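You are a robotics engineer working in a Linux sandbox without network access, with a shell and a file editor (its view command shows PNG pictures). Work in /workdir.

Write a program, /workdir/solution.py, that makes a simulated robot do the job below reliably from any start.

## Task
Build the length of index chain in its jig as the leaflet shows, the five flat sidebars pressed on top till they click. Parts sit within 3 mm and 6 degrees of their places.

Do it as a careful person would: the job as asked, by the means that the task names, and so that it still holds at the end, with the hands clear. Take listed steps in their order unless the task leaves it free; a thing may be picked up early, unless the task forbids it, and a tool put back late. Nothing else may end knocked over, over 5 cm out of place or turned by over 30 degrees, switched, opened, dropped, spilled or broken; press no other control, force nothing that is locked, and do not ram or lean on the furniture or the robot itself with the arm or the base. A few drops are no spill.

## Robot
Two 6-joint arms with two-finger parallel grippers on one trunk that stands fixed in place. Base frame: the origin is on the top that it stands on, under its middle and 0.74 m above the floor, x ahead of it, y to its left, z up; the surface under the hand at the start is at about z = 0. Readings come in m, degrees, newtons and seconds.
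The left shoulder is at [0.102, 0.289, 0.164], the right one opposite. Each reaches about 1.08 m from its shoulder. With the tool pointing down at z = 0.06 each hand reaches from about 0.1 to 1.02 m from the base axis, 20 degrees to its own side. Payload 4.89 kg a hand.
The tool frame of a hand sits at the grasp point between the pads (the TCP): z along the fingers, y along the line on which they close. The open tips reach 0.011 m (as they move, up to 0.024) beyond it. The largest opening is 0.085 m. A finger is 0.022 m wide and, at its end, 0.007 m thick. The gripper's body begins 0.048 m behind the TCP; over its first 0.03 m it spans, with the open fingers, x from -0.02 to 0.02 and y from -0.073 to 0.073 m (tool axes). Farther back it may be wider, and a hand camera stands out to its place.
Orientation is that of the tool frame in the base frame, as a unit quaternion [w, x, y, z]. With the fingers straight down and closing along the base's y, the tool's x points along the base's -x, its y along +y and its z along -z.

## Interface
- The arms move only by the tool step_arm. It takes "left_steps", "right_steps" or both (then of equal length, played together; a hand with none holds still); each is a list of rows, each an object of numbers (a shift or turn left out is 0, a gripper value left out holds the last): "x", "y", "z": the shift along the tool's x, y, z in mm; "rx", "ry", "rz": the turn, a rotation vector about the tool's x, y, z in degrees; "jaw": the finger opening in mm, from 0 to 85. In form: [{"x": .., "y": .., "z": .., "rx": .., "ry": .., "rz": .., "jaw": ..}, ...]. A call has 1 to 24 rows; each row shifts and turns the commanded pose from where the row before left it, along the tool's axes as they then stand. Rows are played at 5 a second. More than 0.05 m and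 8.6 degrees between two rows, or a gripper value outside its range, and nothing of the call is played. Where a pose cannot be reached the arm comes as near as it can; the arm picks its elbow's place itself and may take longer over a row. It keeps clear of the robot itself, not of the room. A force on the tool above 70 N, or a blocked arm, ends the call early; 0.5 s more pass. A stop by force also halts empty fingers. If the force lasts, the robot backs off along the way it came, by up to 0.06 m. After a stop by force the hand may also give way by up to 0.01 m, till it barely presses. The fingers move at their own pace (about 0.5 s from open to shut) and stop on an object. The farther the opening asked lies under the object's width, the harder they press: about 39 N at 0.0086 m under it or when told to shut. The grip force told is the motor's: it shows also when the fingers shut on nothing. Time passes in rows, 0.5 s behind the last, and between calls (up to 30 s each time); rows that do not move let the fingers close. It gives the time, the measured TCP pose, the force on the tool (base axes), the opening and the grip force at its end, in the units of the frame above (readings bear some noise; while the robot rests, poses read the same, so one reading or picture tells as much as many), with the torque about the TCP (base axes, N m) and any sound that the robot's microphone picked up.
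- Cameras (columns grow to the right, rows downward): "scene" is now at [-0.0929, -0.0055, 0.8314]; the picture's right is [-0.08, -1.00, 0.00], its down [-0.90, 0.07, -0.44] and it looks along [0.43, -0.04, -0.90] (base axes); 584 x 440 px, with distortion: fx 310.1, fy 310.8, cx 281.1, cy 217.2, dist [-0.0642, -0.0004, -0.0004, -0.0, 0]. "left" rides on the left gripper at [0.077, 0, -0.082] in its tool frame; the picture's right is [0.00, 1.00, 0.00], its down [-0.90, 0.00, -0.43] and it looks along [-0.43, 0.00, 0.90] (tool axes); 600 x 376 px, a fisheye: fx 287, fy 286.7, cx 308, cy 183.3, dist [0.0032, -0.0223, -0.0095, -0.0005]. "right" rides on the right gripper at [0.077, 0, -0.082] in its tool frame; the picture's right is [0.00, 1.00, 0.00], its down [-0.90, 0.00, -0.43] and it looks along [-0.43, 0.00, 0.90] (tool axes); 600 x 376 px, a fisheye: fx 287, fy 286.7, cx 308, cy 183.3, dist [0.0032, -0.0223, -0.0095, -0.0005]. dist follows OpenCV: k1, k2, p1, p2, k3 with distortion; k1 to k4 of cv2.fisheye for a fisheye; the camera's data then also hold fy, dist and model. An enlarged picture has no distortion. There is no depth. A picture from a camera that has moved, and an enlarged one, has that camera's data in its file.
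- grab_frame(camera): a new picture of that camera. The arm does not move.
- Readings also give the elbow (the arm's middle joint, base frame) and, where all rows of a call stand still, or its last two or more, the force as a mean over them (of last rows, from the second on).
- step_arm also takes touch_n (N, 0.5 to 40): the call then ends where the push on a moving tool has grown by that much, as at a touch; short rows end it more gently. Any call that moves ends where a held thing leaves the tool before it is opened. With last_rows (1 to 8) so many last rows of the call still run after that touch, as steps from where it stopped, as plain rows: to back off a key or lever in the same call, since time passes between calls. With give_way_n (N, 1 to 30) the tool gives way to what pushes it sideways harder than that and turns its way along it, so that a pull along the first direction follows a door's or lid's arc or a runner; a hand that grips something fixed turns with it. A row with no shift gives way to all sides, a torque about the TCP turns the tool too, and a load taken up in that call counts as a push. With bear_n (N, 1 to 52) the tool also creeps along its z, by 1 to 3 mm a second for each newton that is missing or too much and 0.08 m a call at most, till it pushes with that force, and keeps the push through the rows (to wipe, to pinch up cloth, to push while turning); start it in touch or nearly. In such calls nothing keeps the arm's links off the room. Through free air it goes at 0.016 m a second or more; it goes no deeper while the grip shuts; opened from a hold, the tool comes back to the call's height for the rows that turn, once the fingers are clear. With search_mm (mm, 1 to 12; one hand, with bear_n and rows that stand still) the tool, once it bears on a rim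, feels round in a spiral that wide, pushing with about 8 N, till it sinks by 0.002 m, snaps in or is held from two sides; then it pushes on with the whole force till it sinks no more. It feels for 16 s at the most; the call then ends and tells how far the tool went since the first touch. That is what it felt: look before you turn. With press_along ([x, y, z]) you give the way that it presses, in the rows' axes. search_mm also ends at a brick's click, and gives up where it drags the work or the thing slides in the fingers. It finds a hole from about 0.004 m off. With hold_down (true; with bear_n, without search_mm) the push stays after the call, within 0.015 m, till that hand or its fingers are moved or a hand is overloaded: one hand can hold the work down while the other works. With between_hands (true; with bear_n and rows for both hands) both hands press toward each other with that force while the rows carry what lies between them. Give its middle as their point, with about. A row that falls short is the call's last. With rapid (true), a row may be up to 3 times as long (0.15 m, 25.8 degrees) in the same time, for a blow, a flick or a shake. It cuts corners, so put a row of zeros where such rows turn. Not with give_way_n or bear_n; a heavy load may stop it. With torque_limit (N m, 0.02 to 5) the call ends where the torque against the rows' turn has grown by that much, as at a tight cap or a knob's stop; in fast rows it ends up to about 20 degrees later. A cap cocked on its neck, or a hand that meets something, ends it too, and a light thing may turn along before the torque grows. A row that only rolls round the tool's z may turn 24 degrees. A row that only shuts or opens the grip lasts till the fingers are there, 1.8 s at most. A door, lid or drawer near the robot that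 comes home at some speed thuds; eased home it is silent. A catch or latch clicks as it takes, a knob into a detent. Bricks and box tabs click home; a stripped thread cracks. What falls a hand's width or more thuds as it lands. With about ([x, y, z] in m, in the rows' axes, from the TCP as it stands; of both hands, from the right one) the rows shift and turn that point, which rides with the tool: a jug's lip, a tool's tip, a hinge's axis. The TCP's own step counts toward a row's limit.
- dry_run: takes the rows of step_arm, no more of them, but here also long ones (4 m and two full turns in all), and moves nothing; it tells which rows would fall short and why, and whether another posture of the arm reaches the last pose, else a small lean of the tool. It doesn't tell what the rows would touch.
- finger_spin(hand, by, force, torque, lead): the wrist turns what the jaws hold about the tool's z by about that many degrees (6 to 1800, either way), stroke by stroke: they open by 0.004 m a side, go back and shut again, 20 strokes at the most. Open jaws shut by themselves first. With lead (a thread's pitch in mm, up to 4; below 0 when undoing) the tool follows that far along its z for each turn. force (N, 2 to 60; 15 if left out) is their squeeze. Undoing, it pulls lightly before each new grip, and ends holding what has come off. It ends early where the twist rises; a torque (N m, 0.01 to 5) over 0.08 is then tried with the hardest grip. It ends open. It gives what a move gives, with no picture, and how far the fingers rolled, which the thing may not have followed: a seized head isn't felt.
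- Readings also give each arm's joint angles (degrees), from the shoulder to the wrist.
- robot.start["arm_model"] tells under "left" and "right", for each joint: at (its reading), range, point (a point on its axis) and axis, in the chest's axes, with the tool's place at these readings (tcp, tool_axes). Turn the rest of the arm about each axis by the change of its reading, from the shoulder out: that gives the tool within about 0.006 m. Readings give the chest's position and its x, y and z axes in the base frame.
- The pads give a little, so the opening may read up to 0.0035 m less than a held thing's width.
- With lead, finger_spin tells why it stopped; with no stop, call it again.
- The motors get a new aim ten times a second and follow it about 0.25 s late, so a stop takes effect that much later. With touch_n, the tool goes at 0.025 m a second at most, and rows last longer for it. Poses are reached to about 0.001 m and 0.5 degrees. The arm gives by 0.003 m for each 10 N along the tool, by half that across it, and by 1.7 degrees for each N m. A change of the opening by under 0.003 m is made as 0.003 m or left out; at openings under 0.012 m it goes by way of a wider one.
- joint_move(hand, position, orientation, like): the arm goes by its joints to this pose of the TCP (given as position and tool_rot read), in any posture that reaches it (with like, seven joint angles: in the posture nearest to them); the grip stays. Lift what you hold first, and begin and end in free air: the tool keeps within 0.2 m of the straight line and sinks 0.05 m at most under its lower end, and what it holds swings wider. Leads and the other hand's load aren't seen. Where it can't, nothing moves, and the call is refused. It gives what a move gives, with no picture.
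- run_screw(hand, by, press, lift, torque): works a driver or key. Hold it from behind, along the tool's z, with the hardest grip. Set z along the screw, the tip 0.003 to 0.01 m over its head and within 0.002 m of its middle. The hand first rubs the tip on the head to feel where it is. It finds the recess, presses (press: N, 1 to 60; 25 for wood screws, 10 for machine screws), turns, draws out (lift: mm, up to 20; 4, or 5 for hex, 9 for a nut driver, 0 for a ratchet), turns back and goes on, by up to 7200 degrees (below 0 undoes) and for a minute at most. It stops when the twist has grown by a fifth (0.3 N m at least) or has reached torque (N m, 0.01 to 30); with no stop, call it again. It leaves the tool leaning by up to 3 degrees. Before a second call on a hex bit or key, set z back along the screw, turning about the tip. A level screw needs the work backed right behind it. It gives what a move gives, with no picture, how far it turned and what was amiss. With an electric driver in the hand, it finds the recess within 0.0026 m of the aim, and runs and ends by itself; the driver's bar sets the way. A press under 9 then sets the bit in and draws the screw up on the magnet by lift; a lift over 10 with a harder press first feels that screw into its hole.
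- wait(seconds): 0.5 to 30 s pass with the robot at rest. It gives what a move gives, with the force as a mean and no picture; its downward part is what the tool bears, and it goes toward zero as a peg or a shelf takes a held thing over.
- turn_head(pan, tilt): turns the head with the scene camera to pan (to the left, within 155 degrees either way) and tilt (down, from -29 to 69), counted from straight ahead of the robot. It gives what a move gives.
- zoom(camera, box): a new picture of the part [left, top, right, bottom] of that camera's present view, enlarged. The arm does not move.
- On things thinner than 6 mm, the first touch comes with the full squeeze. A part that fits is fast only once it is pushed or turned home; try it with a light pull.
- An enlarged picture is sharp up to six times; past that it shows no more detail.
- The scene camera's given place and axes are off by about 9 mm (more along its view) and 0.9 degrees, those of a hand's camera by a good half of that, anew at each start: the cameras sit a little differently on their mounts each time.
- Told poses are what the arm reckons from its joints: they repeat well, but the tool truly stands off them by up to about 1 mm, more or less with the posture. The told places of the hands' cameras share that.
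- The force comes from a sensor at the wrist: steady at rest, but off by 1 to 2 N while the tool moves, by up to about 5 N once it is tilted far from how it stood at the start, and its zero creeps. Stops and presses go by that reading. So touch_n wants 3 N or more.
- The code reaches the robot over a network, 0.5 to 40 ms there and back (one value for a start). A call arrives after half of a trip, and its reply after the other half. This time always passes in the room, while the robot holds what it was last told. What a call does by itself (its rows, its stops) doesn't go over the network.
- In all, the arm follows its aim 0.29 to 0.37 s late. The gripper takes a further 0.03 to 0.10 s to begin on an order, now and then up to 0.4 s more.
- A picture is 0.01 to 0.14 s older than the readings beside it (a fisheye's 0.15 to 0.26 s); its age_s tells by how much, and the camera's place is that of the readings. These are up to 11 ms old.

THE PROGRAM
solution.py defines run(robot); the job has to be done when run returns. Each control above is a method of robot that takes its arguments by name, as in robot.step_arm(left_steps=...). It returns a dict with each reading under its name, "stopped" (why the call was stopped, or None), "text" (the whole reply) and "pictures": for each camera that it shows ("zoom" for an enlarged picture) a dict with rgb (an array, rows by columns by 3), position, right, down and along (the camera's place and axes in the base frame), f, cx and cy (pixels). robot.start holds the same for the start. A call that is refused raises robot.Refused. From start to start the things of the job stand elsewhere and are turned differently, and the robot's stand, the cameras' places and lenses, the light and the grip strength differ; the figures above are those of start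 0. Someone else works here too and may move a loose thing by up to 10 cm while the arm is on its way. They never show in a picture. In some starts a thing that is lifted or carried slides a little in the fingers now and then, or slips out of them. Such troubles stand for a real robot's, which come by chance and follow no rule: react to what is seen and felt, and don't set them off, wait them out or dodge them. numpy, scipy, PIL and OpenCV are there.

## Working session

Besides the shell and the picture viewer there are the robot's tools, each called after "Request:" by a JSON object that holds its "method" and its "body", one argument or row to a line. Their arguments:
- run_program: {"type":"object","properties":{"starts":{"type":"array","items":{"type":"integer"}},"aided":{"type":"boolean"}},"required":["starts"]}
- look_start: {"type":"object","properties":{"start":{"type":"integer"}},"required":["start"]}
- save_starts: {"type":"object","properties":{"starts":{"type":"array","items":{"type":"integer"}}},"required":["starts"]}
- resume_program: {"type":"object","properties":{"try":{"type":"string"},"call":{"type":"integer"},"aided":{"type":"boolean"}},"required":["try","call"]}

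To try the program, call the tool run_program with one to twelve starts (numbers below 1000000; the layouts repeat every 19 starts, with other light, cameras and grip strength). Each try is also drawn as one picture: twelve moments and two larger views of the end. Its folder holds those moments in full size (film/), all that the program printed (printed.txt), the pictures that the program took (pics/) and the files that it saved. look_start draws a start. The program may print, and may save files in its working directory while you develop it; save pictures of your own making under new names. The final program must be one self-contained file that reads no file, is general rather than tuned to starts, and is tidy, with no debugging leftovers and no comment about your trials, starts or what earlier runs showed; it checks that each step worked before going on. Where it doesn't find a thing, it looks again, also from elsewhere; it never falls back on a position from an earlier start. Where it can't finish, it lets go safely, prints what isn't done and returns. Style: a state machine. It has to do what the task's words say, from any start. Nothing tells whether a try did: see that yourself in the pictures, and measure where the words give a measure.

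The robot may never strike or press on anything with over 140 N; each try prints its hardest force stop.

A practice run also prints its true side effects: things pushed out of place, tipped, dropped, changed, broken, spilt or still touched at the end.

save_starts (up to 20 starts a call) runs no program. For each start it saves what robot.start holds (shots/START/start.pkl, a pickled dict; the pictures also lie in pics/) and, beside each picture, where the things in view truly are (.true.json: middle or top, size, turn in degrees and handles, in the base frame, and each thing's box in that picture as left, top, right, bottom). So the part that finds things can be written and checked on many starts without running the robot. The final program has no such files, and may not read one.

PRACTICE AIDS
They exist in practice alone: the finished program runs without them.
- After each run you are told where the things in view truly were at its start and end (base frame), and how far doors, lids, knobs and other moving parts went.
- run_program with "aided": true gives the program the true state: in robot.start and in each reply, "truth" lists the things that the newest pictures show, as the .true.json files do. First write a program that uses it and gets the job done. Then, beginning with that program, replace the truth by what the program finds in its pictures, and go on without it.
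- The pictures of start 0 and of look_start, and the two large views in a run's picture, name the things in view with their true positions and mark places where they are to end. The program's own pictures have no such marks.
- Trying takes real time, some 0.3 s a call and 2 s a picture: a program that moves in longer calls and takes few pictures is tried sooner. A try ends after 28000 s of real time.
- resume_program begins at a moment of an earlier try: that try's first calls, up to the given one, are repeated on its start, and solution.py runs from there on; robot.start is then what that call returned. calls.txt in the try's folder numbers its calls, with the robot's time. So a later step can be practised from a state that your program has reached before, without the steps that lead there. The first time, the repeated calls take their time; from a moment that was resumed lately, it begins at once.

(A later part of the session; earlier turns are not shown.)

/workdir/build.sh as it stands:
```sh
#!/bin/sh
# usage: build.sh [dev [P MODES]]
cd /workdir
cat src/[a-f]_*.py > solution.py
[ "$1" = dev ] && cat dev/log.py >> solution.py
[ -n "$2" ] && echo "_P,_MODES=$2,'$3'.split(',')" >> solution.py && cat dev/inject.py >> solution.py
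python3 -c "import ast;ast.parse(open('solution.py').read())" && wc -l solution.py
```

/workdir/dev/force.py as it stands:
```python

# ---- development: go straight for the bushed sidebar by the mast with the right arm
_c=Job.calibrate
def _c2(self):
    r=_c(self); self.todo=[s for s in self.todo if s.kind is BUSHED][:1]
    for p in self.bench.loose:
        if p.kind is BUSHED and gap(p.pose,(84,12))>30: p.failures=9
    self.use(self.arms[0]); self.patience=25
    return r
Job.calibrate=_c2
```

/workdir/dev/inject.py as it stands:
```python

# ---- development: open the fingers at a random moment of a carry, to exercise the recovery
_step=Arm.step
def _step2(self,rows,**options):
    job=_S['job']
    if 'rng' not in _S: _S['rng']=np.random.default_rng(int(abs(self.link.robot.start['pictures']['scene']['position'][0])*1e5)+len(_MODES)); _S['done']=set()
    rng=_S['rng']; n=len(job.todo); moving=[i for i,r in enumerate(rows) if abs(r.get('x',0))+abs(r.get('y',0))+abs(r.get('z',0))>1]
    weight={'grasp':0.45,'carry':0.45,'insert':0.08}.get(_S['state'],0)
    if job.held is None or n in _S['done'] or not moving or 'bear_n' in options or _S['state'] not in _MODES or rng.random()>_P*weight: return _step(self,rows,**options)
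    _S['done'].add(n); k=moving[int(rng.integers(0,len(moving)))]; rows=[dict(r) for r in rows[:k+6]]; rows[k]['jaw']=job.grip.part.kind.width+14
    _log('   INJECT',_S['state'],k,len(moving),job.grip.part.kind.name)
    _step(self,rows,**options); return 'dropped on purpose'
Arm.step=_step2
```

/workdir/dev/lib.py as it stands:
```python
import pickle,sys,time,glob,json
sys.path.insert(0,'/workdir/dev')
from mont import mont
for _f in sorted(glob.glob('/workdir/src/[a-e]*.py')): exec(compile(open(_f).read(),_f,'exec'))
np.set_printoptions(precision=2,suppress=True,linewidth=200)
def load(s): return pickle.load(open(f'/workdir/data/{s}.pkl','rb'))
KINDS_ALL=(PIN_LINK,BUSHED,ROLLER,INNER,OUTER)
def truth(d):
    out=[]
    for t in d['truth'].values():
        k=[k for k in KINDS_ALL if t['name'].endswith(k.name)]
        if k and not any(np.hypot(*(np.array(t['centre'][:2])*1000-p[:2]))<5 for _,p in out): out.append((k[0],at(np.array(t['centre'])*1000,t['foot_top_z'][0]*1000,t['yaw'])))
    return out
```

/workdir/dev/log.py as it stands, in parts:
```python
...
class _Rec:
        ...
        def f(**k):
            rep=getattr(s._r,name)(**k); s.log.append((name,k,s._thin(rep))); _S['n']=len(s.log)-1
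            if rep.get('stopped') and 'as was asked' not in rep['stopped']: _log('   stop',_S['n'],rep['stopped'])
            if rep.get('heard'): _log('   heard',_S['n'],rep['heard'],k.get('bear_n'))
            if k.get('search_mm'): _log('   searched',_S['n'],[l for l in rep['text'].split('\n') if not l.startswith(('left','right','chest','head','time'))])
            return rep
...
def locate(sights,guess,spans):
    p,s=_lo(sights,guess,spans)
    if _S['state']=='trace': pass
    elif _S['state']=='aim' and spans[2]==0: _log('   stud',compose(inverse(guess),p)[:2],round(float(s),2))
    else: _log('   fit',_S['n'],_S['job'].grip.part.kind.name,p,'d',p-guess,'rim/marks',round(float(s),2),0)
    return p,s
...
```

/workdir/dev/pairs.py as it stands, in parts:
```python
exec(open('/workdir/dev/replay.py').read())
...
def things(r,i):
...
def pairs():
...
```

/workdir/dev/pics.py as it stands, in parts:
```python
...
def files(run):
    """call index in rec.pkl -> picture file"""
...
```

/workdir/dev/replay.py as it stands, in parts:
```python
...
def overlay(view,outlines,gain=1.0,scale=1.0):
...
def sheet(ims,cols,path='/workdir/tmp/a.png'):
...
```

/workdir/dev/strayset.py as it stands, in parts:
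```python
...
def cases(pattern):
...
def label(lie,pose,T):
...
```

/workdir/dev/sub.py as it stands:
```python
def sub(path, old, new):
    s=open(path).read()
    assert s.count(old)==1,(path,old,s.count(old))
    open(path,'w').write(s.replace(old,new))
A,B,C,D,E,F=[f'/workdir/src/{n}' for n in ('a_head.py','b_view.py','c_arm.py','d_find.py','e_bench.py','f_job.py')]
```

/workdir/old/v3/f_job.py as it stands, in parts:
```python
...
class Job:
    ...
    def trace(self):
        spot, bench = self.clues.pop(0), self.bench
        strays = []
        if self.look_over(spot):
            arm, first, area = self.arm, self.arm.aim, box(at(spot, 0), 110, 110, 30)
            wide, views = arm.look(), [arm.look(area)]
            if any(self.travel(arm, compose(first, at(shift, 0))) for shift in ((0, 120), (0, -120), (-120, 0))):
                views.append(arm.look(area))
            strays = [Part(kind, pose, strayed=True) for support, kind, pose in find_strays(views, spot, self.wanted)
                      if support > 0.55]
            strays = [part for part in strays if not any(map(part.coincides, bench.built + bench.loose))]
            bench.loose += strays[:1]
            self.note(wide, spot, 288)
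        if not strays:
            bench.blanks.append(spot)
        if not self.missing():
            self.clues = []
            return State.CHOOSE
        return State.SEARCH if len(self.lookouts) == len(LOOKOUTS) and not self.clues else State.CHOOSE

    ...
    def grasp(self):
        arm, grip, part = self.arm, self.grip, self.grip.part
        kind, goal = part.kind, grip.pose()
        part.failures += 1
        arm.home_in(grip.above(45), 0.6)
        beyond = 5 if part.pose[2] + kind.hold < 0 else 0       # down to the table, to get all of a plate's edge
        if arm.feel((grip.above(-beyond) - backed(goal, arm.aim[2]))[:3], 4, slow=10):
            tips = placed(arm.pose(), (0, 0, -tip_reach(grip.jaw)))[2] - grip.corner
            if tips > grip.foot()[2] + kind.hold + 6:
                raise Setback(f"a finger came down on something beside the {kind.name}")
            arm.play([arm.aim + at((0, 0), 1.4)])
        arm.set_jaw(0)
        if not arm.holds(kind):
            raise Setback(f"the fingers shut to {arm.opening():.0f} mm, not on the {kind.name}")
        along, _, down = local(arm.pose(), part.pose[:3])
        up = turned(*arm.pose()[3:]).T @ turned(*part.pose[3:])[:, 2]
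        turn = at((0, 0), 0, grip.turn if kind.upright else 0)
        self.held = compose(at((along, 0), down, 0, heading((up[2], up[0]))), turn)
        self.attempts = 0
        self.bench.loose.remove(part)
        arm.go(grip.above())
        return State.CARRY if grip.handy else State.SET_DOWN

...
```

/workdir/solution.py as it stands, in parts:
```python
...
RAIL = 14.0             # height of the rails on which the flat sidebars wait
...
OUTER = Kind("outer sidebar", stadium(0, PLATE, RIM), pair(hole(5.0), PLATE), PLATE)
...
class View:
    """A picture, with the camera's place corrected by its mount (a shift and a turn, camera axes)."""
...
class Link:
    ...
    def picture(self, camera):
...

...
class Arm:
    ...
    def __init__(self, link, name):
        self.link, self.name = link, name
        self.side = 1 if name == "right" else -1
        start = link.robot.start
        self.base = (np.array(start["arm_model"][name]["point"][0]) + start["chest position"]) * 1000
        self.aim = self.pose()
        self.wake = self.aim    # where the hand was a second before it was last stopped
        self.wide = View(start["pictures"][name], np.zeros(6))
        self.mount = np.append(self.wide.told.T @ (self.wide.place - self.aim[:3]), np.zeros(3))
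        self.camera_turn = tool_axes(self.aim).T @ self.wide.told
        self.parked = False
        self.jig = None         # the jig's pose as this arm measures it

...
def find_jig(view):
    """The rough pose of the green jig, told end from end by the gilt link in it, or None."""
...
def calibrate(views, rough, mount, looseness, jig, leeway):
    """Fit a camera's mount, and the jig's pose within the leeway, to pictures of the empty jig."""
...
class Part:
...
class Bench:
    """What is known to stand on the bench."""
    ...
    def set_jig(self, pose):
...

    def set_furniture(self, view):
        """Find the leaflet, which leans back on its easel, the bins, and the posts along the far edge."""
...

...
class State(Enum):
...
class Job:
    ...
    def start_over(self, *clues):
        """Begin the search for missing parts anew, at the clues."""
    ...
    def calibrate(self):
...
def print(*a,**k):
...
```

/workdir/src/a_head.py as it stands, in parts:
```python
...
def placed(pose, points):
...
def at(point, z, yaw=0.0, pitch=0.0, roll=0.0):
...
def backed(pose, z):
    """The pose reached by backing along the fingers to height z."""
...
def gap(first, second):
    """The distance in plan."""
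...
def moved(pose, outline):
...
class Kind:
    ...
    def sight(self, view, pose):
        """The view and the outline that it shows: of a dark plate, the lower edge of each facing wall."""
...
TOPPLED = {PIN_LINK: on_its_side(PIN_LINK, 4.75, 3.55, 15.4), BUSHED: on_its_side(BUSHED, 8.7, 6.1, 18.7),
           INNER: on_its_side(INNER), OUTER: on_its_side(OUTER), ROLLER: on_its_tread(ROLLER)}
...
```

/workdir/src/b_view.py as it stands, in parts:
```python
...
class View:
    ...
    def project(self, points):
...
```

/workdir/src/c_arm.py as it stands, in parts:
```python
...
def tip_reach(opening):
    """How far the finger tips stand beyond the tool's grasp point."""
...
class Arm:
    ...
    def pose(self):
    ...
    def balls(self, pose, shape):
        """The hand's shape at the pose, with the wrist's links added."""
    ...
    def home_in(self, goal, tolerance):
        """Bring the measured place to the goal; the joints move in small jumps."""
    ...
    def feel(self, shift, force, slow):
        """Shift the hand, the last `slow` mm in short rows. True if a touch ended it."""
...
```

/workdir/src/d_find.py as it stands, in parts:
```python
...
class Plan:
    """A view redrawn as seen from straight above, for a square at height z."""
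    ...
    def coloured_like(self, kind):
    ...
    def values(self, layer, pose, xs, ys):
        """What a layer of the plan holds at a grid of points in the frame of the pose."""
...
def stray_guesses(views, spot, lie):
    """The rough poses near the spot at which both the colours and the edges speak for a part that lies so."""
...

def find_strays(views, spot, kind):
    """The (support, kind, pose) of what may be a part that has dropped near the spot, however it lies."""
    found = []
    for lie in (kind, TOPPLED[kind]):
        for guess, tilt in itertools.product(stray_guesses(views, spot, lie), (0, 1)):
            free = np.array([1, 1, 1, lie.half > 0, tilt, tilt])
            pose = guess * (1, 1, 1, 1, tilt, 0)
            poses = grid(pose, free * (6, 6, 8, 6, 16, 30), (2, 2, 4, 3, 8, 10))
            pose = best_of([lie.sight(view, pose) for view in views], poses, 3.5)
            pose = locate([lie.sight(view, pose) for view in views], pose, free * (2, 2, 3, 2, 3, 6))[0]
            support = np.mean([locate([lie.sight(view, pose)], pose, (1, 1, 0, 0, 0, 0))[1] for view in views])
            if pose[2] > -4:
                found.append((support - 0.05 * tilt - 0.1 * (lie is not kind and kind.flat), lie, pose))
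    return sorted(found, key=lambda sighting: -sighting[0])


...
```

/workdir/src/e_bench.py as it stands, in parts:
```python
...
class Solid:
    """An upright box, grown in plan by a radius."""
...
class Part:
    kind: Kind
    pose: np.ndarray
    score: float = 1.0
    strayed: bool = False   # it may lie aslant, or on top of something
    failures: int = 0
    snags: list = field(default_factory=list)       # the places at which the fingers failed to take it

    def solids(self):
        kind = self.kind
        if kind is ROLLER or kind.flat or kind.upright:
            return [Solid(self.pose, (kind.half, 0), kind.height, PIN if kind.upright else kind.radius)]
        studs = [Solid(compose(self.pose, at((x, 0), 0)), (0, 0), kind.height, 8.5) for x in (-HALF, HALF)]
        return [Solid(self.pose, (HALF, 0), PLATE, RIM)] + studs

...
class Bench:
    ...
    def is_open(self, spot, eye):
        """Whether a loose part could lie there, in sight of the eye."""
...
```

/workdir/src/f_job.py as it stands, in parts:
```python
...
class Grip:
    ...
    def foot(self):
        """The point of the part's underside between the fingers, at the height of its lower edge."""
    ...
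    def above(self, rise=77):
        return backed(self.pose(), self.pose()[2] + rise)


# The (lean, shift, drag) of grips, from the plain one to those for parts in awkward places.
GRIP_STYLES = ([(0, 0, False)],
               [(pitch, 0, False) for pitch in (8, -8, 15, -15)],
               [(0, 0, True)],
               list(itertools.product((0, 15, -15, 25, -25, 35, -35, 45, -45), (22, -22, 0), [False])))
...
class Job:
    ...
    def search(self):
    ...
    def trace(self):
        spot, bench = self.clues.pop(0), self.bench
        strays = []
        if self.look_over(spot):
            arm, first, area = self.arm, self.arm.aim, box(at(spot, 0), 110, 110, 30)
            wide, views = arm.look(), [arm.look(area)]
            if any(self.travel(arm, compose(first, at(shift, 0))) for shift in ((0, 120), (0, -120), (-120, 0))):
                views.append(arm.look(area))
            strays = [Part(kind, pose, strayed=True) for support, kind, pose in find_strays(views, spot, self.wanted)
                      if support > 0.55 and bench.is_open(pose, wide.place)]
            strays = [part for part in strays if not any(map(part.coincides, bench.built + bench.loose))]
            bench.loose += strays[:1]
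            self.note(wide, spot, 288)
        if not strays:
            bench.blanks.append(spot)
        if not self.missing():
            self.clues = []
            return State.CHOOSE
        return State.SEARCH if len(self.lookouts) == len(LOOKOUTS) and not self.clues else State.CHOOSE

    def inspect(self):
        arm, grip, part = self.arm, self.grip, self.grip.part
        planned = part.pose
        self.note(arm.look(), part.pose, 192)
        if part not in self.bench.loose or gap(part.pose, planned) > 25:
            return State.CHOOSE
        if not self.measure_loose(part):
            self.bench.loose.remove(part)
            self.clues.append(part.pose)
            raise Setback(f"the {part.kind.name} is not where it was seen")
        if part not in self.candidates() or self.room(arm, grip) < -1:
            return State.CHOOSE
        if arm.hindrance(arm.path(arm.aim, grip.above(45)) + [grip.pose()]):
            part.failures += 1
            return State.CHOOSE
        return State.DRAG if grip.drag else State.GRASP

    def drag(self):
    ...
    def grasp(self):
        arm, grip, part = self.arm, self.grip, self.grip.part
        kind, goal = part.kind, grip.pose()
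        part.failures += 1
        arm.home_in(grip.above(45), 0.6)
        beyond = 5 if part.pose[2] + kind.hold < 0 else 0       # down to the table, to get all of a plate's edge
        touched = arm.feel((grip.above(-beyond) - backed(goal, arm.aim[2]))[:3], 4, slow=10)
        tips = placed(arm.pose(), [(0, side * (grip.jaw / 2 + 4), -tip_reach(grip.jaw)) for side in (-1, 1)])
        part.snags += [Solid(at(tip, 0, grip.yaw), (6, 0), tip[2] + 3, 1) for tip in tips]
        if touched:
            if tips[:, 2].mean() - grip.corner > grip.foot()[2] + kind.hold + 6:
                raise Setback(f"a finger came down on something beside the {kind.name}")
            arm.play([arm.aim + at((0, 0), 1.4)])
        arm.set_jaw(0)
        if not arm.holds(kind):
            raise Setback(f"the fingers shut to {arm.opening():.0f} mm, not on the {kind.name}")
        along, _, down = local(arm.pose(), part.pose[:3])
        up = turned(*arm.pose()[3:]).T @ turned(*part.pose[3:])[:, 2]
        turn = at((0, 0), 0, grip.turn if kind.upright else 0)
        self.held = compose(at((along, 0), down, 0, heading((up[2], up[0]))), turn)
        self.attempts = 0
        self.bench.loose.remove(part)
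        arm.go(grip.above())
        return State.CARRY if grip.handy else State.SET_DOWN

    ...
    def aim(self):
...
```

```bash
cd /workdir && python3 - <<'EOF'
exec(open('/workdir/dev/sub.py').read())
sub(D,'''def find_strays(views''','''def has_colour(view, lie, pose):
    """Whether the view shows the right colour along the middle of a part that lies so."""
    middle = placed(pose, lie.rim[:, :3].mean(0))
    plan = Plan(view, middle, 120, middle[2], 1.5)
    coloured = plan.coloured_like(lie.upright or lie)
    return plan.values(coloured, at(middle, 0, pose[3]), range(-18, 19, 3), (-1, 1)).mean() > 0.3


def find_strays(views''')
sub(D,'''            if pose[2] > -4:
''','''            if pose[2] > -4 and all(has_colour(view, lie, pose) for view in views):
''')
sub(F,'''                      if support > 0.55 and bench.is_open(pose, wide.place)]
            strays = [part for part in strays if not any(map(part.coincides, bench.built + bench.loose))]
''','''                      if support > 0.55]
            strays = [part for part in strays if not any(map(part.coincides, bench.built + bench.loose))
                      and any(bench.is_open(ball, wide.place) for ball in part.balls(part.pose))]
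''')
sub(F,'''        touched = arm.feel((grip.above(-beyond) - backed(goal, arm.aim[2]))[:3], 4, slow=10)
        tips = placed(arm.pose(), [(0, side * (grip.jaw / 2 + 4), -tip_reach(grip.jaw)) for side in (-1, 1)])
        part.snags += [Solid(at(tip, 0, grip.yaw), (6, 0), tip[2] + 3, 1) for tip in tips]
        if touched:
            if tips[:, 2].mean() - grip.corner > grip.foot()[2] + kind.hold + 6:
''','''        if arm.feel((grip.above(-beyond) - backed(goal, arm.aim[2]))[:3], 4, slow=10):
            tips = placed(arm.pose(), (0, 0, -tip_reach(grip.jaw)))[2] - grip.corner
            if tips > grip.foot()[2] + kind.hold + 6:
''')
sub(F,'''        part.failures += 1
        arm.home_in(grip.above(45), 0.6)
        beyond''','''        part.failures += 1
        part.snags += grip.footprints()
        arm.home_in(grip.above(45), 0.6)
        beyond''')
sub(F,'''        return backed(self.pose(), self.pose()[2] + rise)
''','''        return backed(self.pose(), self.pose()[2] + rise)

    def footprints(self):
        """The places that the finger tips take up."""
        tips = placed(self.pose(), [(0, side * (self.jaw / 2 + 4), -tip_reach(self.jaw)) for side in (-1, 1)])
        return [Solid(at(tip, 0, self.yaw), (6, 0), tip[2] + 3, 1) for tip in tips]
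''')
sub(E,'# the places at which the fingers failed to take it','# the places at which the fingers have tried to take it')
EOF
ls runs/023_start45/pics | grep png | head -22 | tr '\n' ' '; sed -n '466,480p' runs/023_start45/calls.txt | tr '\n' ';'
```

```text
000_left.png 000_right.png 000_scene.png 017_scene.png 018_zoom.png 025_right.png 028_zoom.png 032_zoom.png 035_zoom.png 039_zoom.png 052_left.png 055_zoom.png 059_zoom.png 062_zoom.png 066_zoom.png 073_scene.png 074_zoom.png 075_zoom.png 076_zoom.png 077_zoom.png 078_zoom.png 079_zoom.png 466 584.3 s step_arm;467 585.7 s step_arm;468 585.8 s dry_run;469 587.0 s step_arm;470 587.0 s dry_run;471 589.3 s step_arm;472 590.7 s step_arm;473 590.7 s grab_frame;474 590.7 s zoom;475 590.7 s dry_run;476 592.3 s step_arm;477 592.3 s zoom;478 621.1 s dry_run;479 623.5 s step_arm;480 629.0 s step_arm;
```

```bash
cd /workdir && cat > tmp/prep45.py <<'EOF'
exec(open('/workdir/dev/lib.py').read())
from PIL import Image
def pic(n):
    p=json.load(open(f'/workdir/runs/023_start45/pics/{n}.json')); p['rgb']=np.array(Image.open(f'/workdir/runs/023_start45/pics/{n}.png').convert('RGB')); return p
Z=np.zeros(6); rough=find_jig(View(pic('017_scene'),Z)); out={}
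for h,w,zs in (('right','025_right',(28,32,35,39)),('left','052_left',(55,59,62,66))):
    j=find_jig(View(pic(w),Z)); m,j,s=calibrate([View(pic(f'{z:03d}_zoom'),Z) for z in zs],j,Z,6,j,20); out[h]=(m.tolist(),j.tolist()); print(h,m,j,s)
out['scene']=calibrate([View(pic('018_zoom'),Z)],rough,Z,9,j,0.01)[0].tolist()
b=Bench([]); b.set_jig(j); b.set_furniture(View(pic('073_scene'),np.array(out['scene'])))
out['furniture']=[(s.pose.tolist(),list(map(float,s.halves)),s.height) for s in b.furniture]
open('/workdir/dev/resume45.py','w').write(f'''

# ---- development: pick up start 45 after the outer sidebar slipped
_K={out!r}
def _survey(self):
    for arm in self.arms:
        arm.mount=arm.mount+np.array(_K[arm.name][0]); arm.jig=np.array(_K[arm.name][1])
    self.arms[1].parked=True; self.scene_mount=np.array(_K['scene']); b=self.bench; jig=self.arms[0].jig
    b.set_jig(jig); b.furniture=[Solid(np.array(p),h,z) for p,h,z in _K['furniture']]
    b.built+=[Part(s.kind,s.pose(jig)) for s in self.todo[:-2]]; self.todo=self.todo[-2:]
    b.rests=[Solid(at(xy,0,-67),(44,30),RAIL) for xy in ((340,-412),(395,-389),(450,-365),(505,-342),(560,-318))]
    b.loose=[Part(OUTER,at((505,-342),RAIL,-67))]
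    self.start_over(at((530,-300),0)); _S['job']=self; self.patience=60
    return State.CHOOSE
Job.survey=_survey
''')
EOF
python3 tmp/prep45.py && ./build.sh dev && cat dev/resume45.py >> solution.py && python3 - <<'EOF'
s=open('/workdir/solution.py').read()
s=s.replace('self.wide = View(start["pictures"][name], np.zeros(6))','self.wide = View(link.picture(name), np.zeros(6))').replace('self.mount = np.append(self.wide.told.T','self.mount = np.append(self.wide.told.T')
s=s.replace('(np.array(start["arm_model"][name]["point"][0]) + start["chest position"]) * 1000','np.array([60.0,-420.0*self.side,0.0])')
open('/workdir/solution.py','w').write(s)
EOF
```

```text
right [-0.15 -0.58  0.76 -0.66 -0.18  0.44] [340.61 -19.28   0.   -89.83   0.     0.  ] 0.8915667808219179
left [-2.38 -2.02 -0.66 -0.12  0.03  0.04] [340.05 -21.83   0.   -90.12   0.     0.  ] 1.0
1650 solution.py
```

Request:
{"method": "resume_program", "body": {
  "try": "023_start45",
  "call": 472,
  "aided": true
}}

```text
start 45: the program ran to its end; ended at 1484 s after 385 calls; force stops 0; side effects: none; picture: runs/026_start45/film.png
truly, at the start (base frame, m): pin link middle [0.193, 0.088, 0.022], turned 137.0 degrees; bushed sidebar middle [0.468, -0.004, 0.014], turned -7.0 degrees; chain roller middle [0.221, 0.38, 0.009], turned 150.0 degrees; chain roller middle [0.387, 0.236, 0.009], turned -120.0 degrees; bushed sidebar middle [0.31, 0.289, 0.014], turned -96.0 degrees; chain roller middle [0.247, 0.261, 0.009], turned 152.0 degrees; chain roller middle [0.428, 0.376, 0.009], turned 83.0 degrees; bushed sidebar middle [0.51, -0.117, 0.014], turned -101.0 degrees; chain roller middle [0.177, 0.213, 0.009], turned -117.0 degrees; chain roller middle [0.304, 0.383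, 0.009], turned 110.0 degrees; inner sidebar middle [0.34, -0.412, 0.016], turned -67.0 degrees; inner sidebar middle [0.395, -0.389, 0.016], turned -67.0 degrees; inner sidebar middle [0.45, -0.365, 0.016], turned -67.0 degrees; outer sidebar middle [0.505, -0.342, 0.016], turned -67.0 degrees; outer sidebar middle [0.56, -0.318, 0.016], turned -67.0 degrees; chain leaflet middle [0.655, -0.031, 0.133], turned -92.0 degrees
truly, at the end (base frame, m): pin link middle [0.341, -0.084, 0.034], turned 90.0 degrees; bushed sidebar middle [0.34, 0.107, 0.031], turned -90.0 degrees; chain roller middle [0.34, -0.179, 0.031], turned -180.0 degrees; chain roller middle [0.34, 0.139, 0.031], turned 150.0 degrees; bushed sidebar middle [0.34, -0.02, 0.031], turned 91.0 degrees; chain roller middle [0.341, -0.051, 0.031], turned -146.0 degrees; chain roller middle [0.34, 0.075, 0.031], turned -22.0 degrees; bushed sidebar middle [0.34, -0.147, 0.031], turned -90.0 degrees; chain roller middle [0.34, 0.012, 0.031], turned -108.0 degrees; chain roller middle [0.34, -0.116, 0.031], turned 138.0 degrees; inner sidebar middle [0.34, 0.107, 0.043], turned 90.0 degrees; inner sidebar middle [0.34, -0.147, 0.043], turned 90.0 degrees; inner sidebar middle [0.34, -0.02, 0.043], turned 91.0 degrees; outer sidebar middle [0.34, 0.043, 0.048], turned -90.0 degrees; outer sidebar middle [0.571, -0.245, 0.015], turned 2.0 degrees; sidebar rest middle [0.45, -0.367, 0.007], turned -67.0 degrees
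No outer sidebar is to be found within reach
Not done: the outer sidebar on joints (3, 4)
```

```bash
cd /workdir && grep -E "strays|grip|clues \[\[|parts|^!!" runs/026_start45/log.txt | sed -E 's/ +/ /g' | cut -c1-240 | head -24
```

```text
 strays 9 outer sidebar [ 530. -300.] 30 s [(0.92, 'outer s', [507, -342, 11, 113, 0, 0]), (0.86, 'outer s', [507, -342, 11, 113, 0, 0]), (0.48, 'outer s', [499, -348, 11, 132, 0, 0]), (0.47, 'toppled', [569, -241, 11, 183, 0, 0])]
 parts [('outer', 504, -346, 115, 0.87)]
 clues [[375.0, -342.0], [320.0, -366.0], [660.0, 309.0], [733.0, 301.0], [631.0, 416.0]]
 strays 29 outer sidebar [ 374.66 -341.69] 26 s []
 strays 36 outer sidebar [ 320.31 -365.9 ] 26 s []
 strays 50 outer sidebar [659.77 308.87] 7 s []
 strays 57 outer sidebar [733.16 301.14] 7 s []
 strays 64 outer sidebar [630.75 416.25] 29 s [(0.28, 'outer s', [629, 381, 16, 87, 0, 0])]
 grip left outer sidebar [ 502.16 -341.69 14. 115. 0. 0. ] 180 0 0 False room 70.1
 parts []
 clues [[374.0, -341.0], [663.0, 309.0], [631.0, 405.0], [734.0, 301.0]]
 strays 113 outer sidebar [ 374.39 -341.02] 28 s []
 strays 120 outer sidebar [662.79 309.07] 7 s [(0.31, 'toppled', [627, 373, -4, 266, 0, 0])]
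 strays 127 outer sidebar [630.62 405.18] 27 s [(0.22, 'outer s', [631, 381, 11, 86, 0, 0])]
 strays 134 outer sidebar [733.92 301.07] 3 s []
 parts []
 clues [[410.0, -327.0]]
 strays 264 outer sidebar [ 410.04 -327.01] 30 s []
!! No outer sidebar is to be found within reach
!! Not done: the outer sidebar on joints (3, 4)
```

```bash
cd /workdir && cat > tmp/t22.py <<'EOF'
exec(open('/workdir/dev/replay.py').read())
exec(re.search(r'_K=.*',open('/workdir/dev/resume45.py').read()).group(0))
log=pickle.load(open('runs/026_start45/rec.pkl','rb')); F=files('026_start45')
def view(i):
    p=dict(list(log[i][2]['pictures'].values())[0]); p['rgb']=np.array(Image.open(F[i]).convert('RGB')); return View(p,np.array(_K['right'][0]))
zs=[i for i in range(10) if log[i][0]=='zoom']; print(zs,F[zs[0]]); V=[view(i) for i in zs]; print([v.place for v in V])
print([(t['centre'],t['tilt']) for t in log[zs[0]][2]['truth'] if 'outer' in t['name']])
lie=TOPPLED[OUTER]; spot=at((530,-300),0)
print(stray_guesses(V,spot,lie).round())
ims=[]
for g in (at((571,-245),0,182),at((569,-241),11,183)):
    p,s=locate([lie.sight(v,g) for v in V],g,(4,4,3,3,0,0)); print(p,s,[locate([lie.sight(v,p)],p,(1,1,0,0,0,0))[1] for v in V],[has_colour(v,lie,p) for v in V])
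    for v in V:
        im=overlay(v,[moved(p,lie.outline)],1.6,2.0); c=(v.project(p[:3])*2).astype(int); im=np.pad(im,((200,200),(200,200),(0,0)))
        ims.append(im[c[1]+20:c[1]+380,c[0]+100:c[0]+300])
sheet(ims,4)
EOF
python3 tmp/t22.py
```

```text
[6, 9] /workdir/runs/026_start45/pics/524_zoom.png
[array([ 453.8 , -300.55,  320.37]), array([ 454.4 , -180.45,  320.97])]
[([0.505, -0.343, 0.016], 0), ([0.571, -0.245, 0.015], 90)]
[[ 566. -243.   16.  180.    0.    0.]
 [ 566. -243.   16.    0.    0.    0.]
 [ 449. -312.    0.   24.    0.    0.]
 [ 500. -291.    0.  204.    0.    0.]
 [ 482. -300.    0.   18.    0.    0.]
 [ 467. -303.    0.   24.    0.    0.]]
[ 571.37 -243.4    -0.06  182.71   -0.     -0.  ] 0.7941176470588236 [np.float64(0.9264705882352942), np.float64(0.6617647058823529)] [np.True_, np.True_]
[ 568.82 -240.84   11.43  182.67   -0.     -0.  ] 0.5882352941176471 [np.float64(0.45588235294117646), np.float64(0.6911764705882353)] [np.True_, np.True_]
```

View /workdir/tmp/a.png

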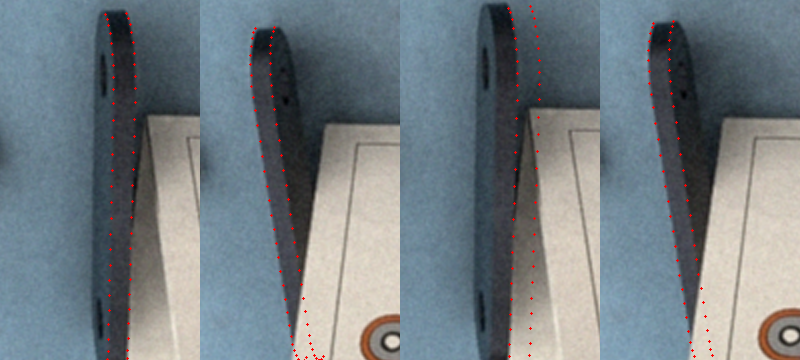

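```bash
cd /workdir && cp tmp/evalpairs.pkl tmp/evalpairs_old.pkl; python3 - <<'EOF'
exec(open('/workdir/dev/sub.py').read())
sub(D,'free * (6, 6, 8, 6, 16, 30)','free * (6, 6, 8 if tilt else 16, 6, 16, 30)')
sub(D,'support - 0.05 * tilt - 0.1 * (lie is not kind and kind.flat)','support - 0.05 * tilt')
EOF
cat >> tmp/t22.py <<'EOF'
print([(round(float(s),2),k.name[:7],p.round().astype(int).tolist()) for s,k,p in find_strays(V,spot,OUTER)[:6]])
EOF
python3 tmp/t22.py | tail -1
cat > dev/evalstrays.py <<'EOF'
exec(open('/workdir/dev/strayset.py').read().split("if __name__")[0])
from multiprocessing import Pool
C=[c for pat in ('021_*','022_*','024_*') for c in cases(pat)]
def job(n):
    cv2.setNumThreads(1)
    r,w,zs,kind,spot,old,T=C[n]
    F=find_strays([r.view(z)[0] for z in zs],at(spot,0),kind)
    return [(round(float(s),2),'T' if k.upright else 'U',p.round().astype(int).tolist(),label(k,p,T)) for s,k,p in F]
with Pool(2) as p: R=p.map(job,range(len(C)),1)
pickle.dump(R,open('/workdir/tmp/evalstrays.pkl','wb'))
print(len(R),'cases')
for (r,w,zs,kind,spot,old,T),F in zip(C,R):
    new=F[0] if F else (0,'',None,False); o=old[0] if old else (0,'',None)
    false=[f for f in F if not f[3] and 0.55<f[0]<0.85 and not any(g[3] and g[0]>f[0] and gap(g[2],f[2])<30 for g in F)]
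    if false or (o[0]>0.55)!=(new[0]>0.55) or (new[0]>0.55 and new[0]<o[0]-0.08): print(r.name,zs[-1],kind.name[:5],'old',o,'new',new,'FALSE',false[:1])
EOF
timeout 3000 python3 dev/evalstrays.py > tmp/evalstrays.txt 2>&1; cat tmp/evalstrays.txt
```

```text
[(0.92, 'outer s', [507, -342, 12, 113, 0, 0]), (0.83, 'outer s', [507, -342, 12, 113, -1, 4]), (0.79, 'toppled', [571, -243, 0, 3, 0, 0]), (0.79, 'toppled', [571, -243, 0, 183, 0, 0]), (0.52, 'toppled', [568, -248, 11, -2, 18, -14]), (0.5, 'toppled', [567, -247, 12, 179, -15, 13])]
Still running in the background as job /tmp/bash_jobs.1000/0ca59e729fa0 (pid 8126).
```

```bash
cd /workdir && cut -c1-230 tmp/evalstrays.txt
```

```text
161 cases
021_start10 487 outer old (0.56, 'outer s', [416, -313, 43, 19, -34, 38]) new (0.48, 'U', [416, -318, 33, 15, -26, 39], False) FALSE []
021_start14 656 outer old (0.57, 'toppled', [362, -300, -9, 346, 0, 0]) new (0, '', None, False) FALSE []
021_start37 1111 outer old (0.57, 'toppled', [332, -462, 14, 180, 0, 0]) new (0.36, 'U', [268, -478, -2, 13, -36, 38], False) FALSE []
021_start37 1157 outer old (0.6, 'toppled', [581, 519, -6, 174, 0, 0]) new (0.52, 'T', [533, 570, 11, 266, 1, 11], False) FALSE []
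022_start16 280 rolle old (0.98, 'roller', [420, -88, -1, -82, 0, 0]) new (0.98, 'U', [420, -88, -1, -82, 0, 0], False) FALSE [(0.81, 'U', [289, -24, 21, -82, 4, -2], False)]
024_start39 175 bushe old (0.57, 'toppled', [65, -764, -4, 185, 11, -40]) new (0.41, 'T', [170, -754, 9, 188, 18, 5], False) FALSE []
```

```bash
cd /workdir && cat > dev/mk45.sh <<'EOF'
cd /workdir; ./build.sh dev && cat dev/resume45.py >> solution.py && python3 - <<'EOP'
s=open('/workdir/solution.py').read()
s=s.replace('self.wide = View(start["pictures"][name], np.zeros(6))','self.wide = View(link.picture(name), np.zeros(6))')
s=s.replace('(np.array(start["arm_model"][name]["point"][0]) + start["chest position"]) * 1000','np.array([60.0,-420.0*self.side,0.0])')
open('/workdir/solution.py','w').write(s)
EOP
EOF
sh dev/mk45.sh
```

```text
1650 solution.py
```

Request:
{"method": "resume_program", "body": {
  "try": "023_start45",
  "call": 472,
  "aided": true
}}

```text
start 45: the program ran to its end; ended at 806 s after 140 calls; force stops 0; side effects: none; picture: runs/027_start45/film.png
truly, at the start (base frame, m): pin link middle [0.193, 0.088, 0.022], turned 137.0 degrees; bushed sidebar middle [0.468, -0.004, 0.014], turned -7.0 degrees; chain roller middle [0.221, 0.38, 0.009], turned 150.0 degrees; chain roller middle [0.387, 0.236, 0.009], turned -120.0 degrees; bushed sidebar middle [0.31, 0.289, 0.014], turned -96.0 degrees; chain roller middle [0.247, 0.261, 0.009], turned 152.0 degrees; chain roller middle [0.428, 0.376, 0.009], turned 83.0 degrees; bushed sidebar middle [0.51, -0.117, 0.014], turned -101.0 degrees; chain roller middle [0.177, 0.213, 0.009], turned -117.0 degrees; chain roller middle [0.304, 0.383, 0.009], turned 110.0 degrees; inner sidebar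 middle [0.34, -0.412, 0.016], turned -67.0 degrees; inner sidebar middle [0.395, -0.389, 0.016], turned -67.0 degrees; inner sidebar middle [0.45, -0.365, 0.016], turned -67.0 degrees; outer sidebar middle [0.505, -0.342, 0.016], turned -67.0 degrees; outer sidebar middle [0.56, -0.318, 0.016], turned -67.0 degrees; chain leaflet middle [0.655, -0.031, 0.133], turned -92.0 degrees
truly, at the end (base frame, m): pin link middle [0.341, -0.084, 0.034], turned 90.0 degrees; bushed sidebar middle [0.34, 0.107, 0.031], turned -90.0 degrees; chain roller middle [0.34, -0.179, 0.031], turned -180.0 degrees; chain roller middle [0.34, 0.139, 0.031], turned 150.0 degrees; bushed sidebar middle [0.34, -0.02, 0.031], turned 90.0 degrees; chain roller middle [0.341, -0.052, 0.031], turned -149.0 degrees; chain roller middle [0.34, 0.075, 0.031], turned -21.0 degrees; bushed sidebar middle [0.34, -0.147, 0.031], turned -90.0 degrees; chain roller middle [0.34, 0.012, 0.031], turned -108.0 degrees; chain roller middle [0.34, -0.116, 0.031], turned 138.0 degrees; inner sidebar middle [0.34, 0.107, 0.043], turned 90.0 degrees; inner sidebar middle [0.34, -0.147, 0.043], turned 90.0 degrees; inner sidebar middle [0.34, -0.02, 0.043], turned 90.0 degrees; outer sidebar middle [0.34, 0.044, 0.048], turned 90.0 degrees; outer sidebar middle [0.341, -0.084, 0.048], turned -90.0 degrees; sidebar rest middle [0.45, -0.367, 0.007], turned -67.0 degrees
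GRASP: stopped in row 4 (right hand): the held thing left the tool; the commanded pose is now the measured one
CARRY: stopped in row 4 (right hand): the held thing left the tool; the commanded pose is now the measured one
The chain is built.
```

```bash
cd /workdir && grep -E "strays|grip|clues \[\[|parts|^!!|feel|fit" runs/027_start45/log.txt | sed -E 's/ +/ /g' | cut -c1-170 | head -24; ./build.sh dev && cat dev/force.py >> solution.py
```

```text
 strays 9 outer sidebar [ 530. -300.] 24 s [(0.83, 'outer s', [507, -343, 10, 113, 0, 0]), (0.81, 'toppled', [572, -243, -2, 183, 0, 0]), (0.81, 'toppled', [572, -243, -2
 grip right outer sidebar [ 504.5 -342. 14. -65. 0. 0. ] 0 0 0 False room 32.6
 fit 14 outer sidebar [ 506.02 -343.31 13.67 -66.62 0. 0. ] d [ 0.02 1.69 -0.33 -1.62 0. 0. ] rim/marks 0.98 0
 feel 17 True z 36.0 left 3.4 [0.2, 0.4, -0.2] 
 fit 24 outer sidebar [ 0.62 -0.11 -24.35 0.32 -0.14 0.18] d [ 0.31 -0.11 -0.33 0.32 -0.14 0.18] rim/marks 0.7 0
 feel 27 False z 70.7 left 2.9 [-1.7, -0.8, 5.4] [340.82 44.52 46.35 89.99 -0.14 0.18]
 fit 31 outer sidebar [340.55 44.15 46.43 90.03 0.09 0. ] d [ 0.12 -0.07 -0.07 -0.14 0.09 0. ] rim/marks 0.84 0
 feel 34 True z 75.9 left 4.3 [0.0, 0.4, 0.5] 
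 grip right toppled outer sidebar [ 571.6 -243.34 -1.57 182.75 -0. -0. ] 180 -25 -22 False room 0.7
 fit 41 toppled outer sidebar [ 569.8 -244.33 0.04 182.99 -0. -0. ] d [-1.8 -0.98 1.6 0.24 -0. -0. ] rim/marks 0.88 0
 feel 44 False z 34.3 left 0.4 [0.0, 0.3, 0.5] 
 feel 49 True z 26.1 left 9.8 [0.6, -0.5, -0.4] [160.35 0.5 1.72 90.1 0.02 44.79]
 strays 61 outer sidebar [160. 0.] 10 s [(0.99, 'outer s', [173, 2, 0, 95, 0, 0]), (0.94, 'outer s', [173, 2, 1, 95, 0, 3])]
 grip right outer sidebar [173.26 2.43 0.33 94.59 -0. -0. ] 0 0 0 False room 64.0
 fit 66 outer sidebar [173.96 2.55 -0.57 94.63 0. 0. ] d [ 0.7 0.12 -0.9 0.04 0. 0. ] rim/marks 0.88 0
 feel 73 True z 22.4 left 4.4 [0.0, 0.6, 0.3] 
!! GRASP: stopped in row 4 (right hand): the held thing left the tool; the commanded pose is now the measured one
 strays 84 outer sidebar [174.43 2.49] 9 s [(0.97, 'outer s', [156, -2, -1, 103, 0, 0]), (0.93, 'outer s', [156, -2, -1, 103, 0, -1])]
 grip right outer sidebar [156.22 -1.66 -0.6 103.45 0. 0. ] 0 0 0 False room 64.0
 fit 89 outer sidebar [157.38 -0. -0.4 103.49 0. 0. ] d [1.16 1.66 0.2 0.04 0. 0. ] rim/marks 0.82 0
 feel 92 True z 22.5 left 4.5 [-0.1, 1.3, 0.9] 
!! CARRY: stopped in row 4 (right hand): the held thing left the tool; the commanded pose is now the measured one
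 strays 105 outer sidebar [157.37 -0.17] 14 s [(0.96, 'outer s', [186, -7, -1, 68, 0, 0]), (0.91, 'outer s', [186, -6, -1, 68, 0, 2]), (0.32, 'toppled', [179, -22, 30, 24
 grip right outer sidebar [185.92 -6.55 -1.06 68.01 -0. 0. ] 0 0 0 False room 63.0
1650 solution.py
```

Request:
{"method": "run_program", "body": {
  "starts": [39],
  "aided": true
}}

```text
start 39: the program ran to its end; ended at 304 s after 187 calls; force stops 0; side effects: none; picture: runs/028_start39/film.png
truly, at the start (base frame, m): pin link middle [0.408, 0.374, 0.022], turned -148.0 degrees; bushed sidebar middle [0.084, 0.012, 0.014], turned -101.0 degrees; chain roller middle [0.274, 0.235, 0.009], turned -166.0 degrees; chain roller middle [0.173, 0.253, 0.009], turned 3.0 degrees; bushed sidebar middle [0.451, -0.08, 0.014], turned -104.0 degrees; chain roller middle [0.416, 0.068, 0.009], turned -57.0 degrees; chain roller middle [0.425, 0.188, 0.009], turned 84.0 degrees; bushed sidebar middle [0.22, 0.01, 0.014], turned -139.0 degrees; chain roller middle [0.551, 0.248, 0.009], turned 12.0 degrees; chain roller middle [0.322, 0.327, 0.009], turned -175.0 degrees; inner sidebar middle [0.354, -0.425, 0.016], turned -106.0 degrees; inner sidebar middle [0.411, -0.441, 0.016], turned -106.0 degrees; inner sidebar middle [0.469, -0.458, 0.016], turned -106.0 degrees; outer sidebar middle [0.526, -0.475, 0.016], turned -106.0 degrees; outer sidebar middle [0.584, -0.492, 0.016], turned -106.0 degrees; chain leaflet middle [0.682, -0.069, 0.133], turned -78.0 degrees
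truly, at the end (base frame, m): pin link middle [0.408, 0.374, 0.022], turned -148.0 degrees; bushed sidebar middle [0.202, -0.114, 0.014], turned -154.0 degrees; chain roller middle [0.274, 0.235, 0.009], turned -166.0 degrees; chain roller middle [0.173, 0.253, 0.009], turned 3.0 degrees; bushed sidebar middle [0.451, -0.08, 0.014], turned -104.0 degrees; chain roller middle [0.416, 0.068, 0.009], turned -57.0 degrees; chain roller middle [0.425, 0.188, 0.009], turned 84.0 degrees; bushed sidebar middle [0.22, 0.01, 0.014], turned -139.0 degrees; chain roller middle [0.551, 0.248, 0.009], turned 12.0 degrees; chain roller middle [0.322, 0.327, 0.009], turned -175.0 degrees; inner sidebar middle [0.354, -0.425, 0.016], turned -106.0 degrees; inner sidebar middle [0.411, -0.441, 0.016], turned -106.0 degrees; inner sidebar middle [0.469, -0.458, 0.016], turned -106.0 degrees; outer sidebar middle [0.526, -0.475, 0.016], turned -106.0 degrees; outer sidebar middle [0.584, -0.492, 0.016], turned -106.0 degrees; sidebar rest middle [0.469, -0.458, 0.007], turned -106.0 degrees
GRASP: the right arm fell short
GRASP: stopped in row 4 (right hand): the held thing left the tool; the commanded pose is now the measured one
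Not done: the bushed sidebar on joints (0, 1)
```

```bash
cd /workdir && ./build.sh && awk 'length>120{print FILENAME": "FNR}' solution.py; mkdir -p old/v5 && cp src/* solution.py old/v5/; grep -n -E "open\(|pickle|truth|development" solution.py | grep -v is_open
```

```text
1580 solution.py
```

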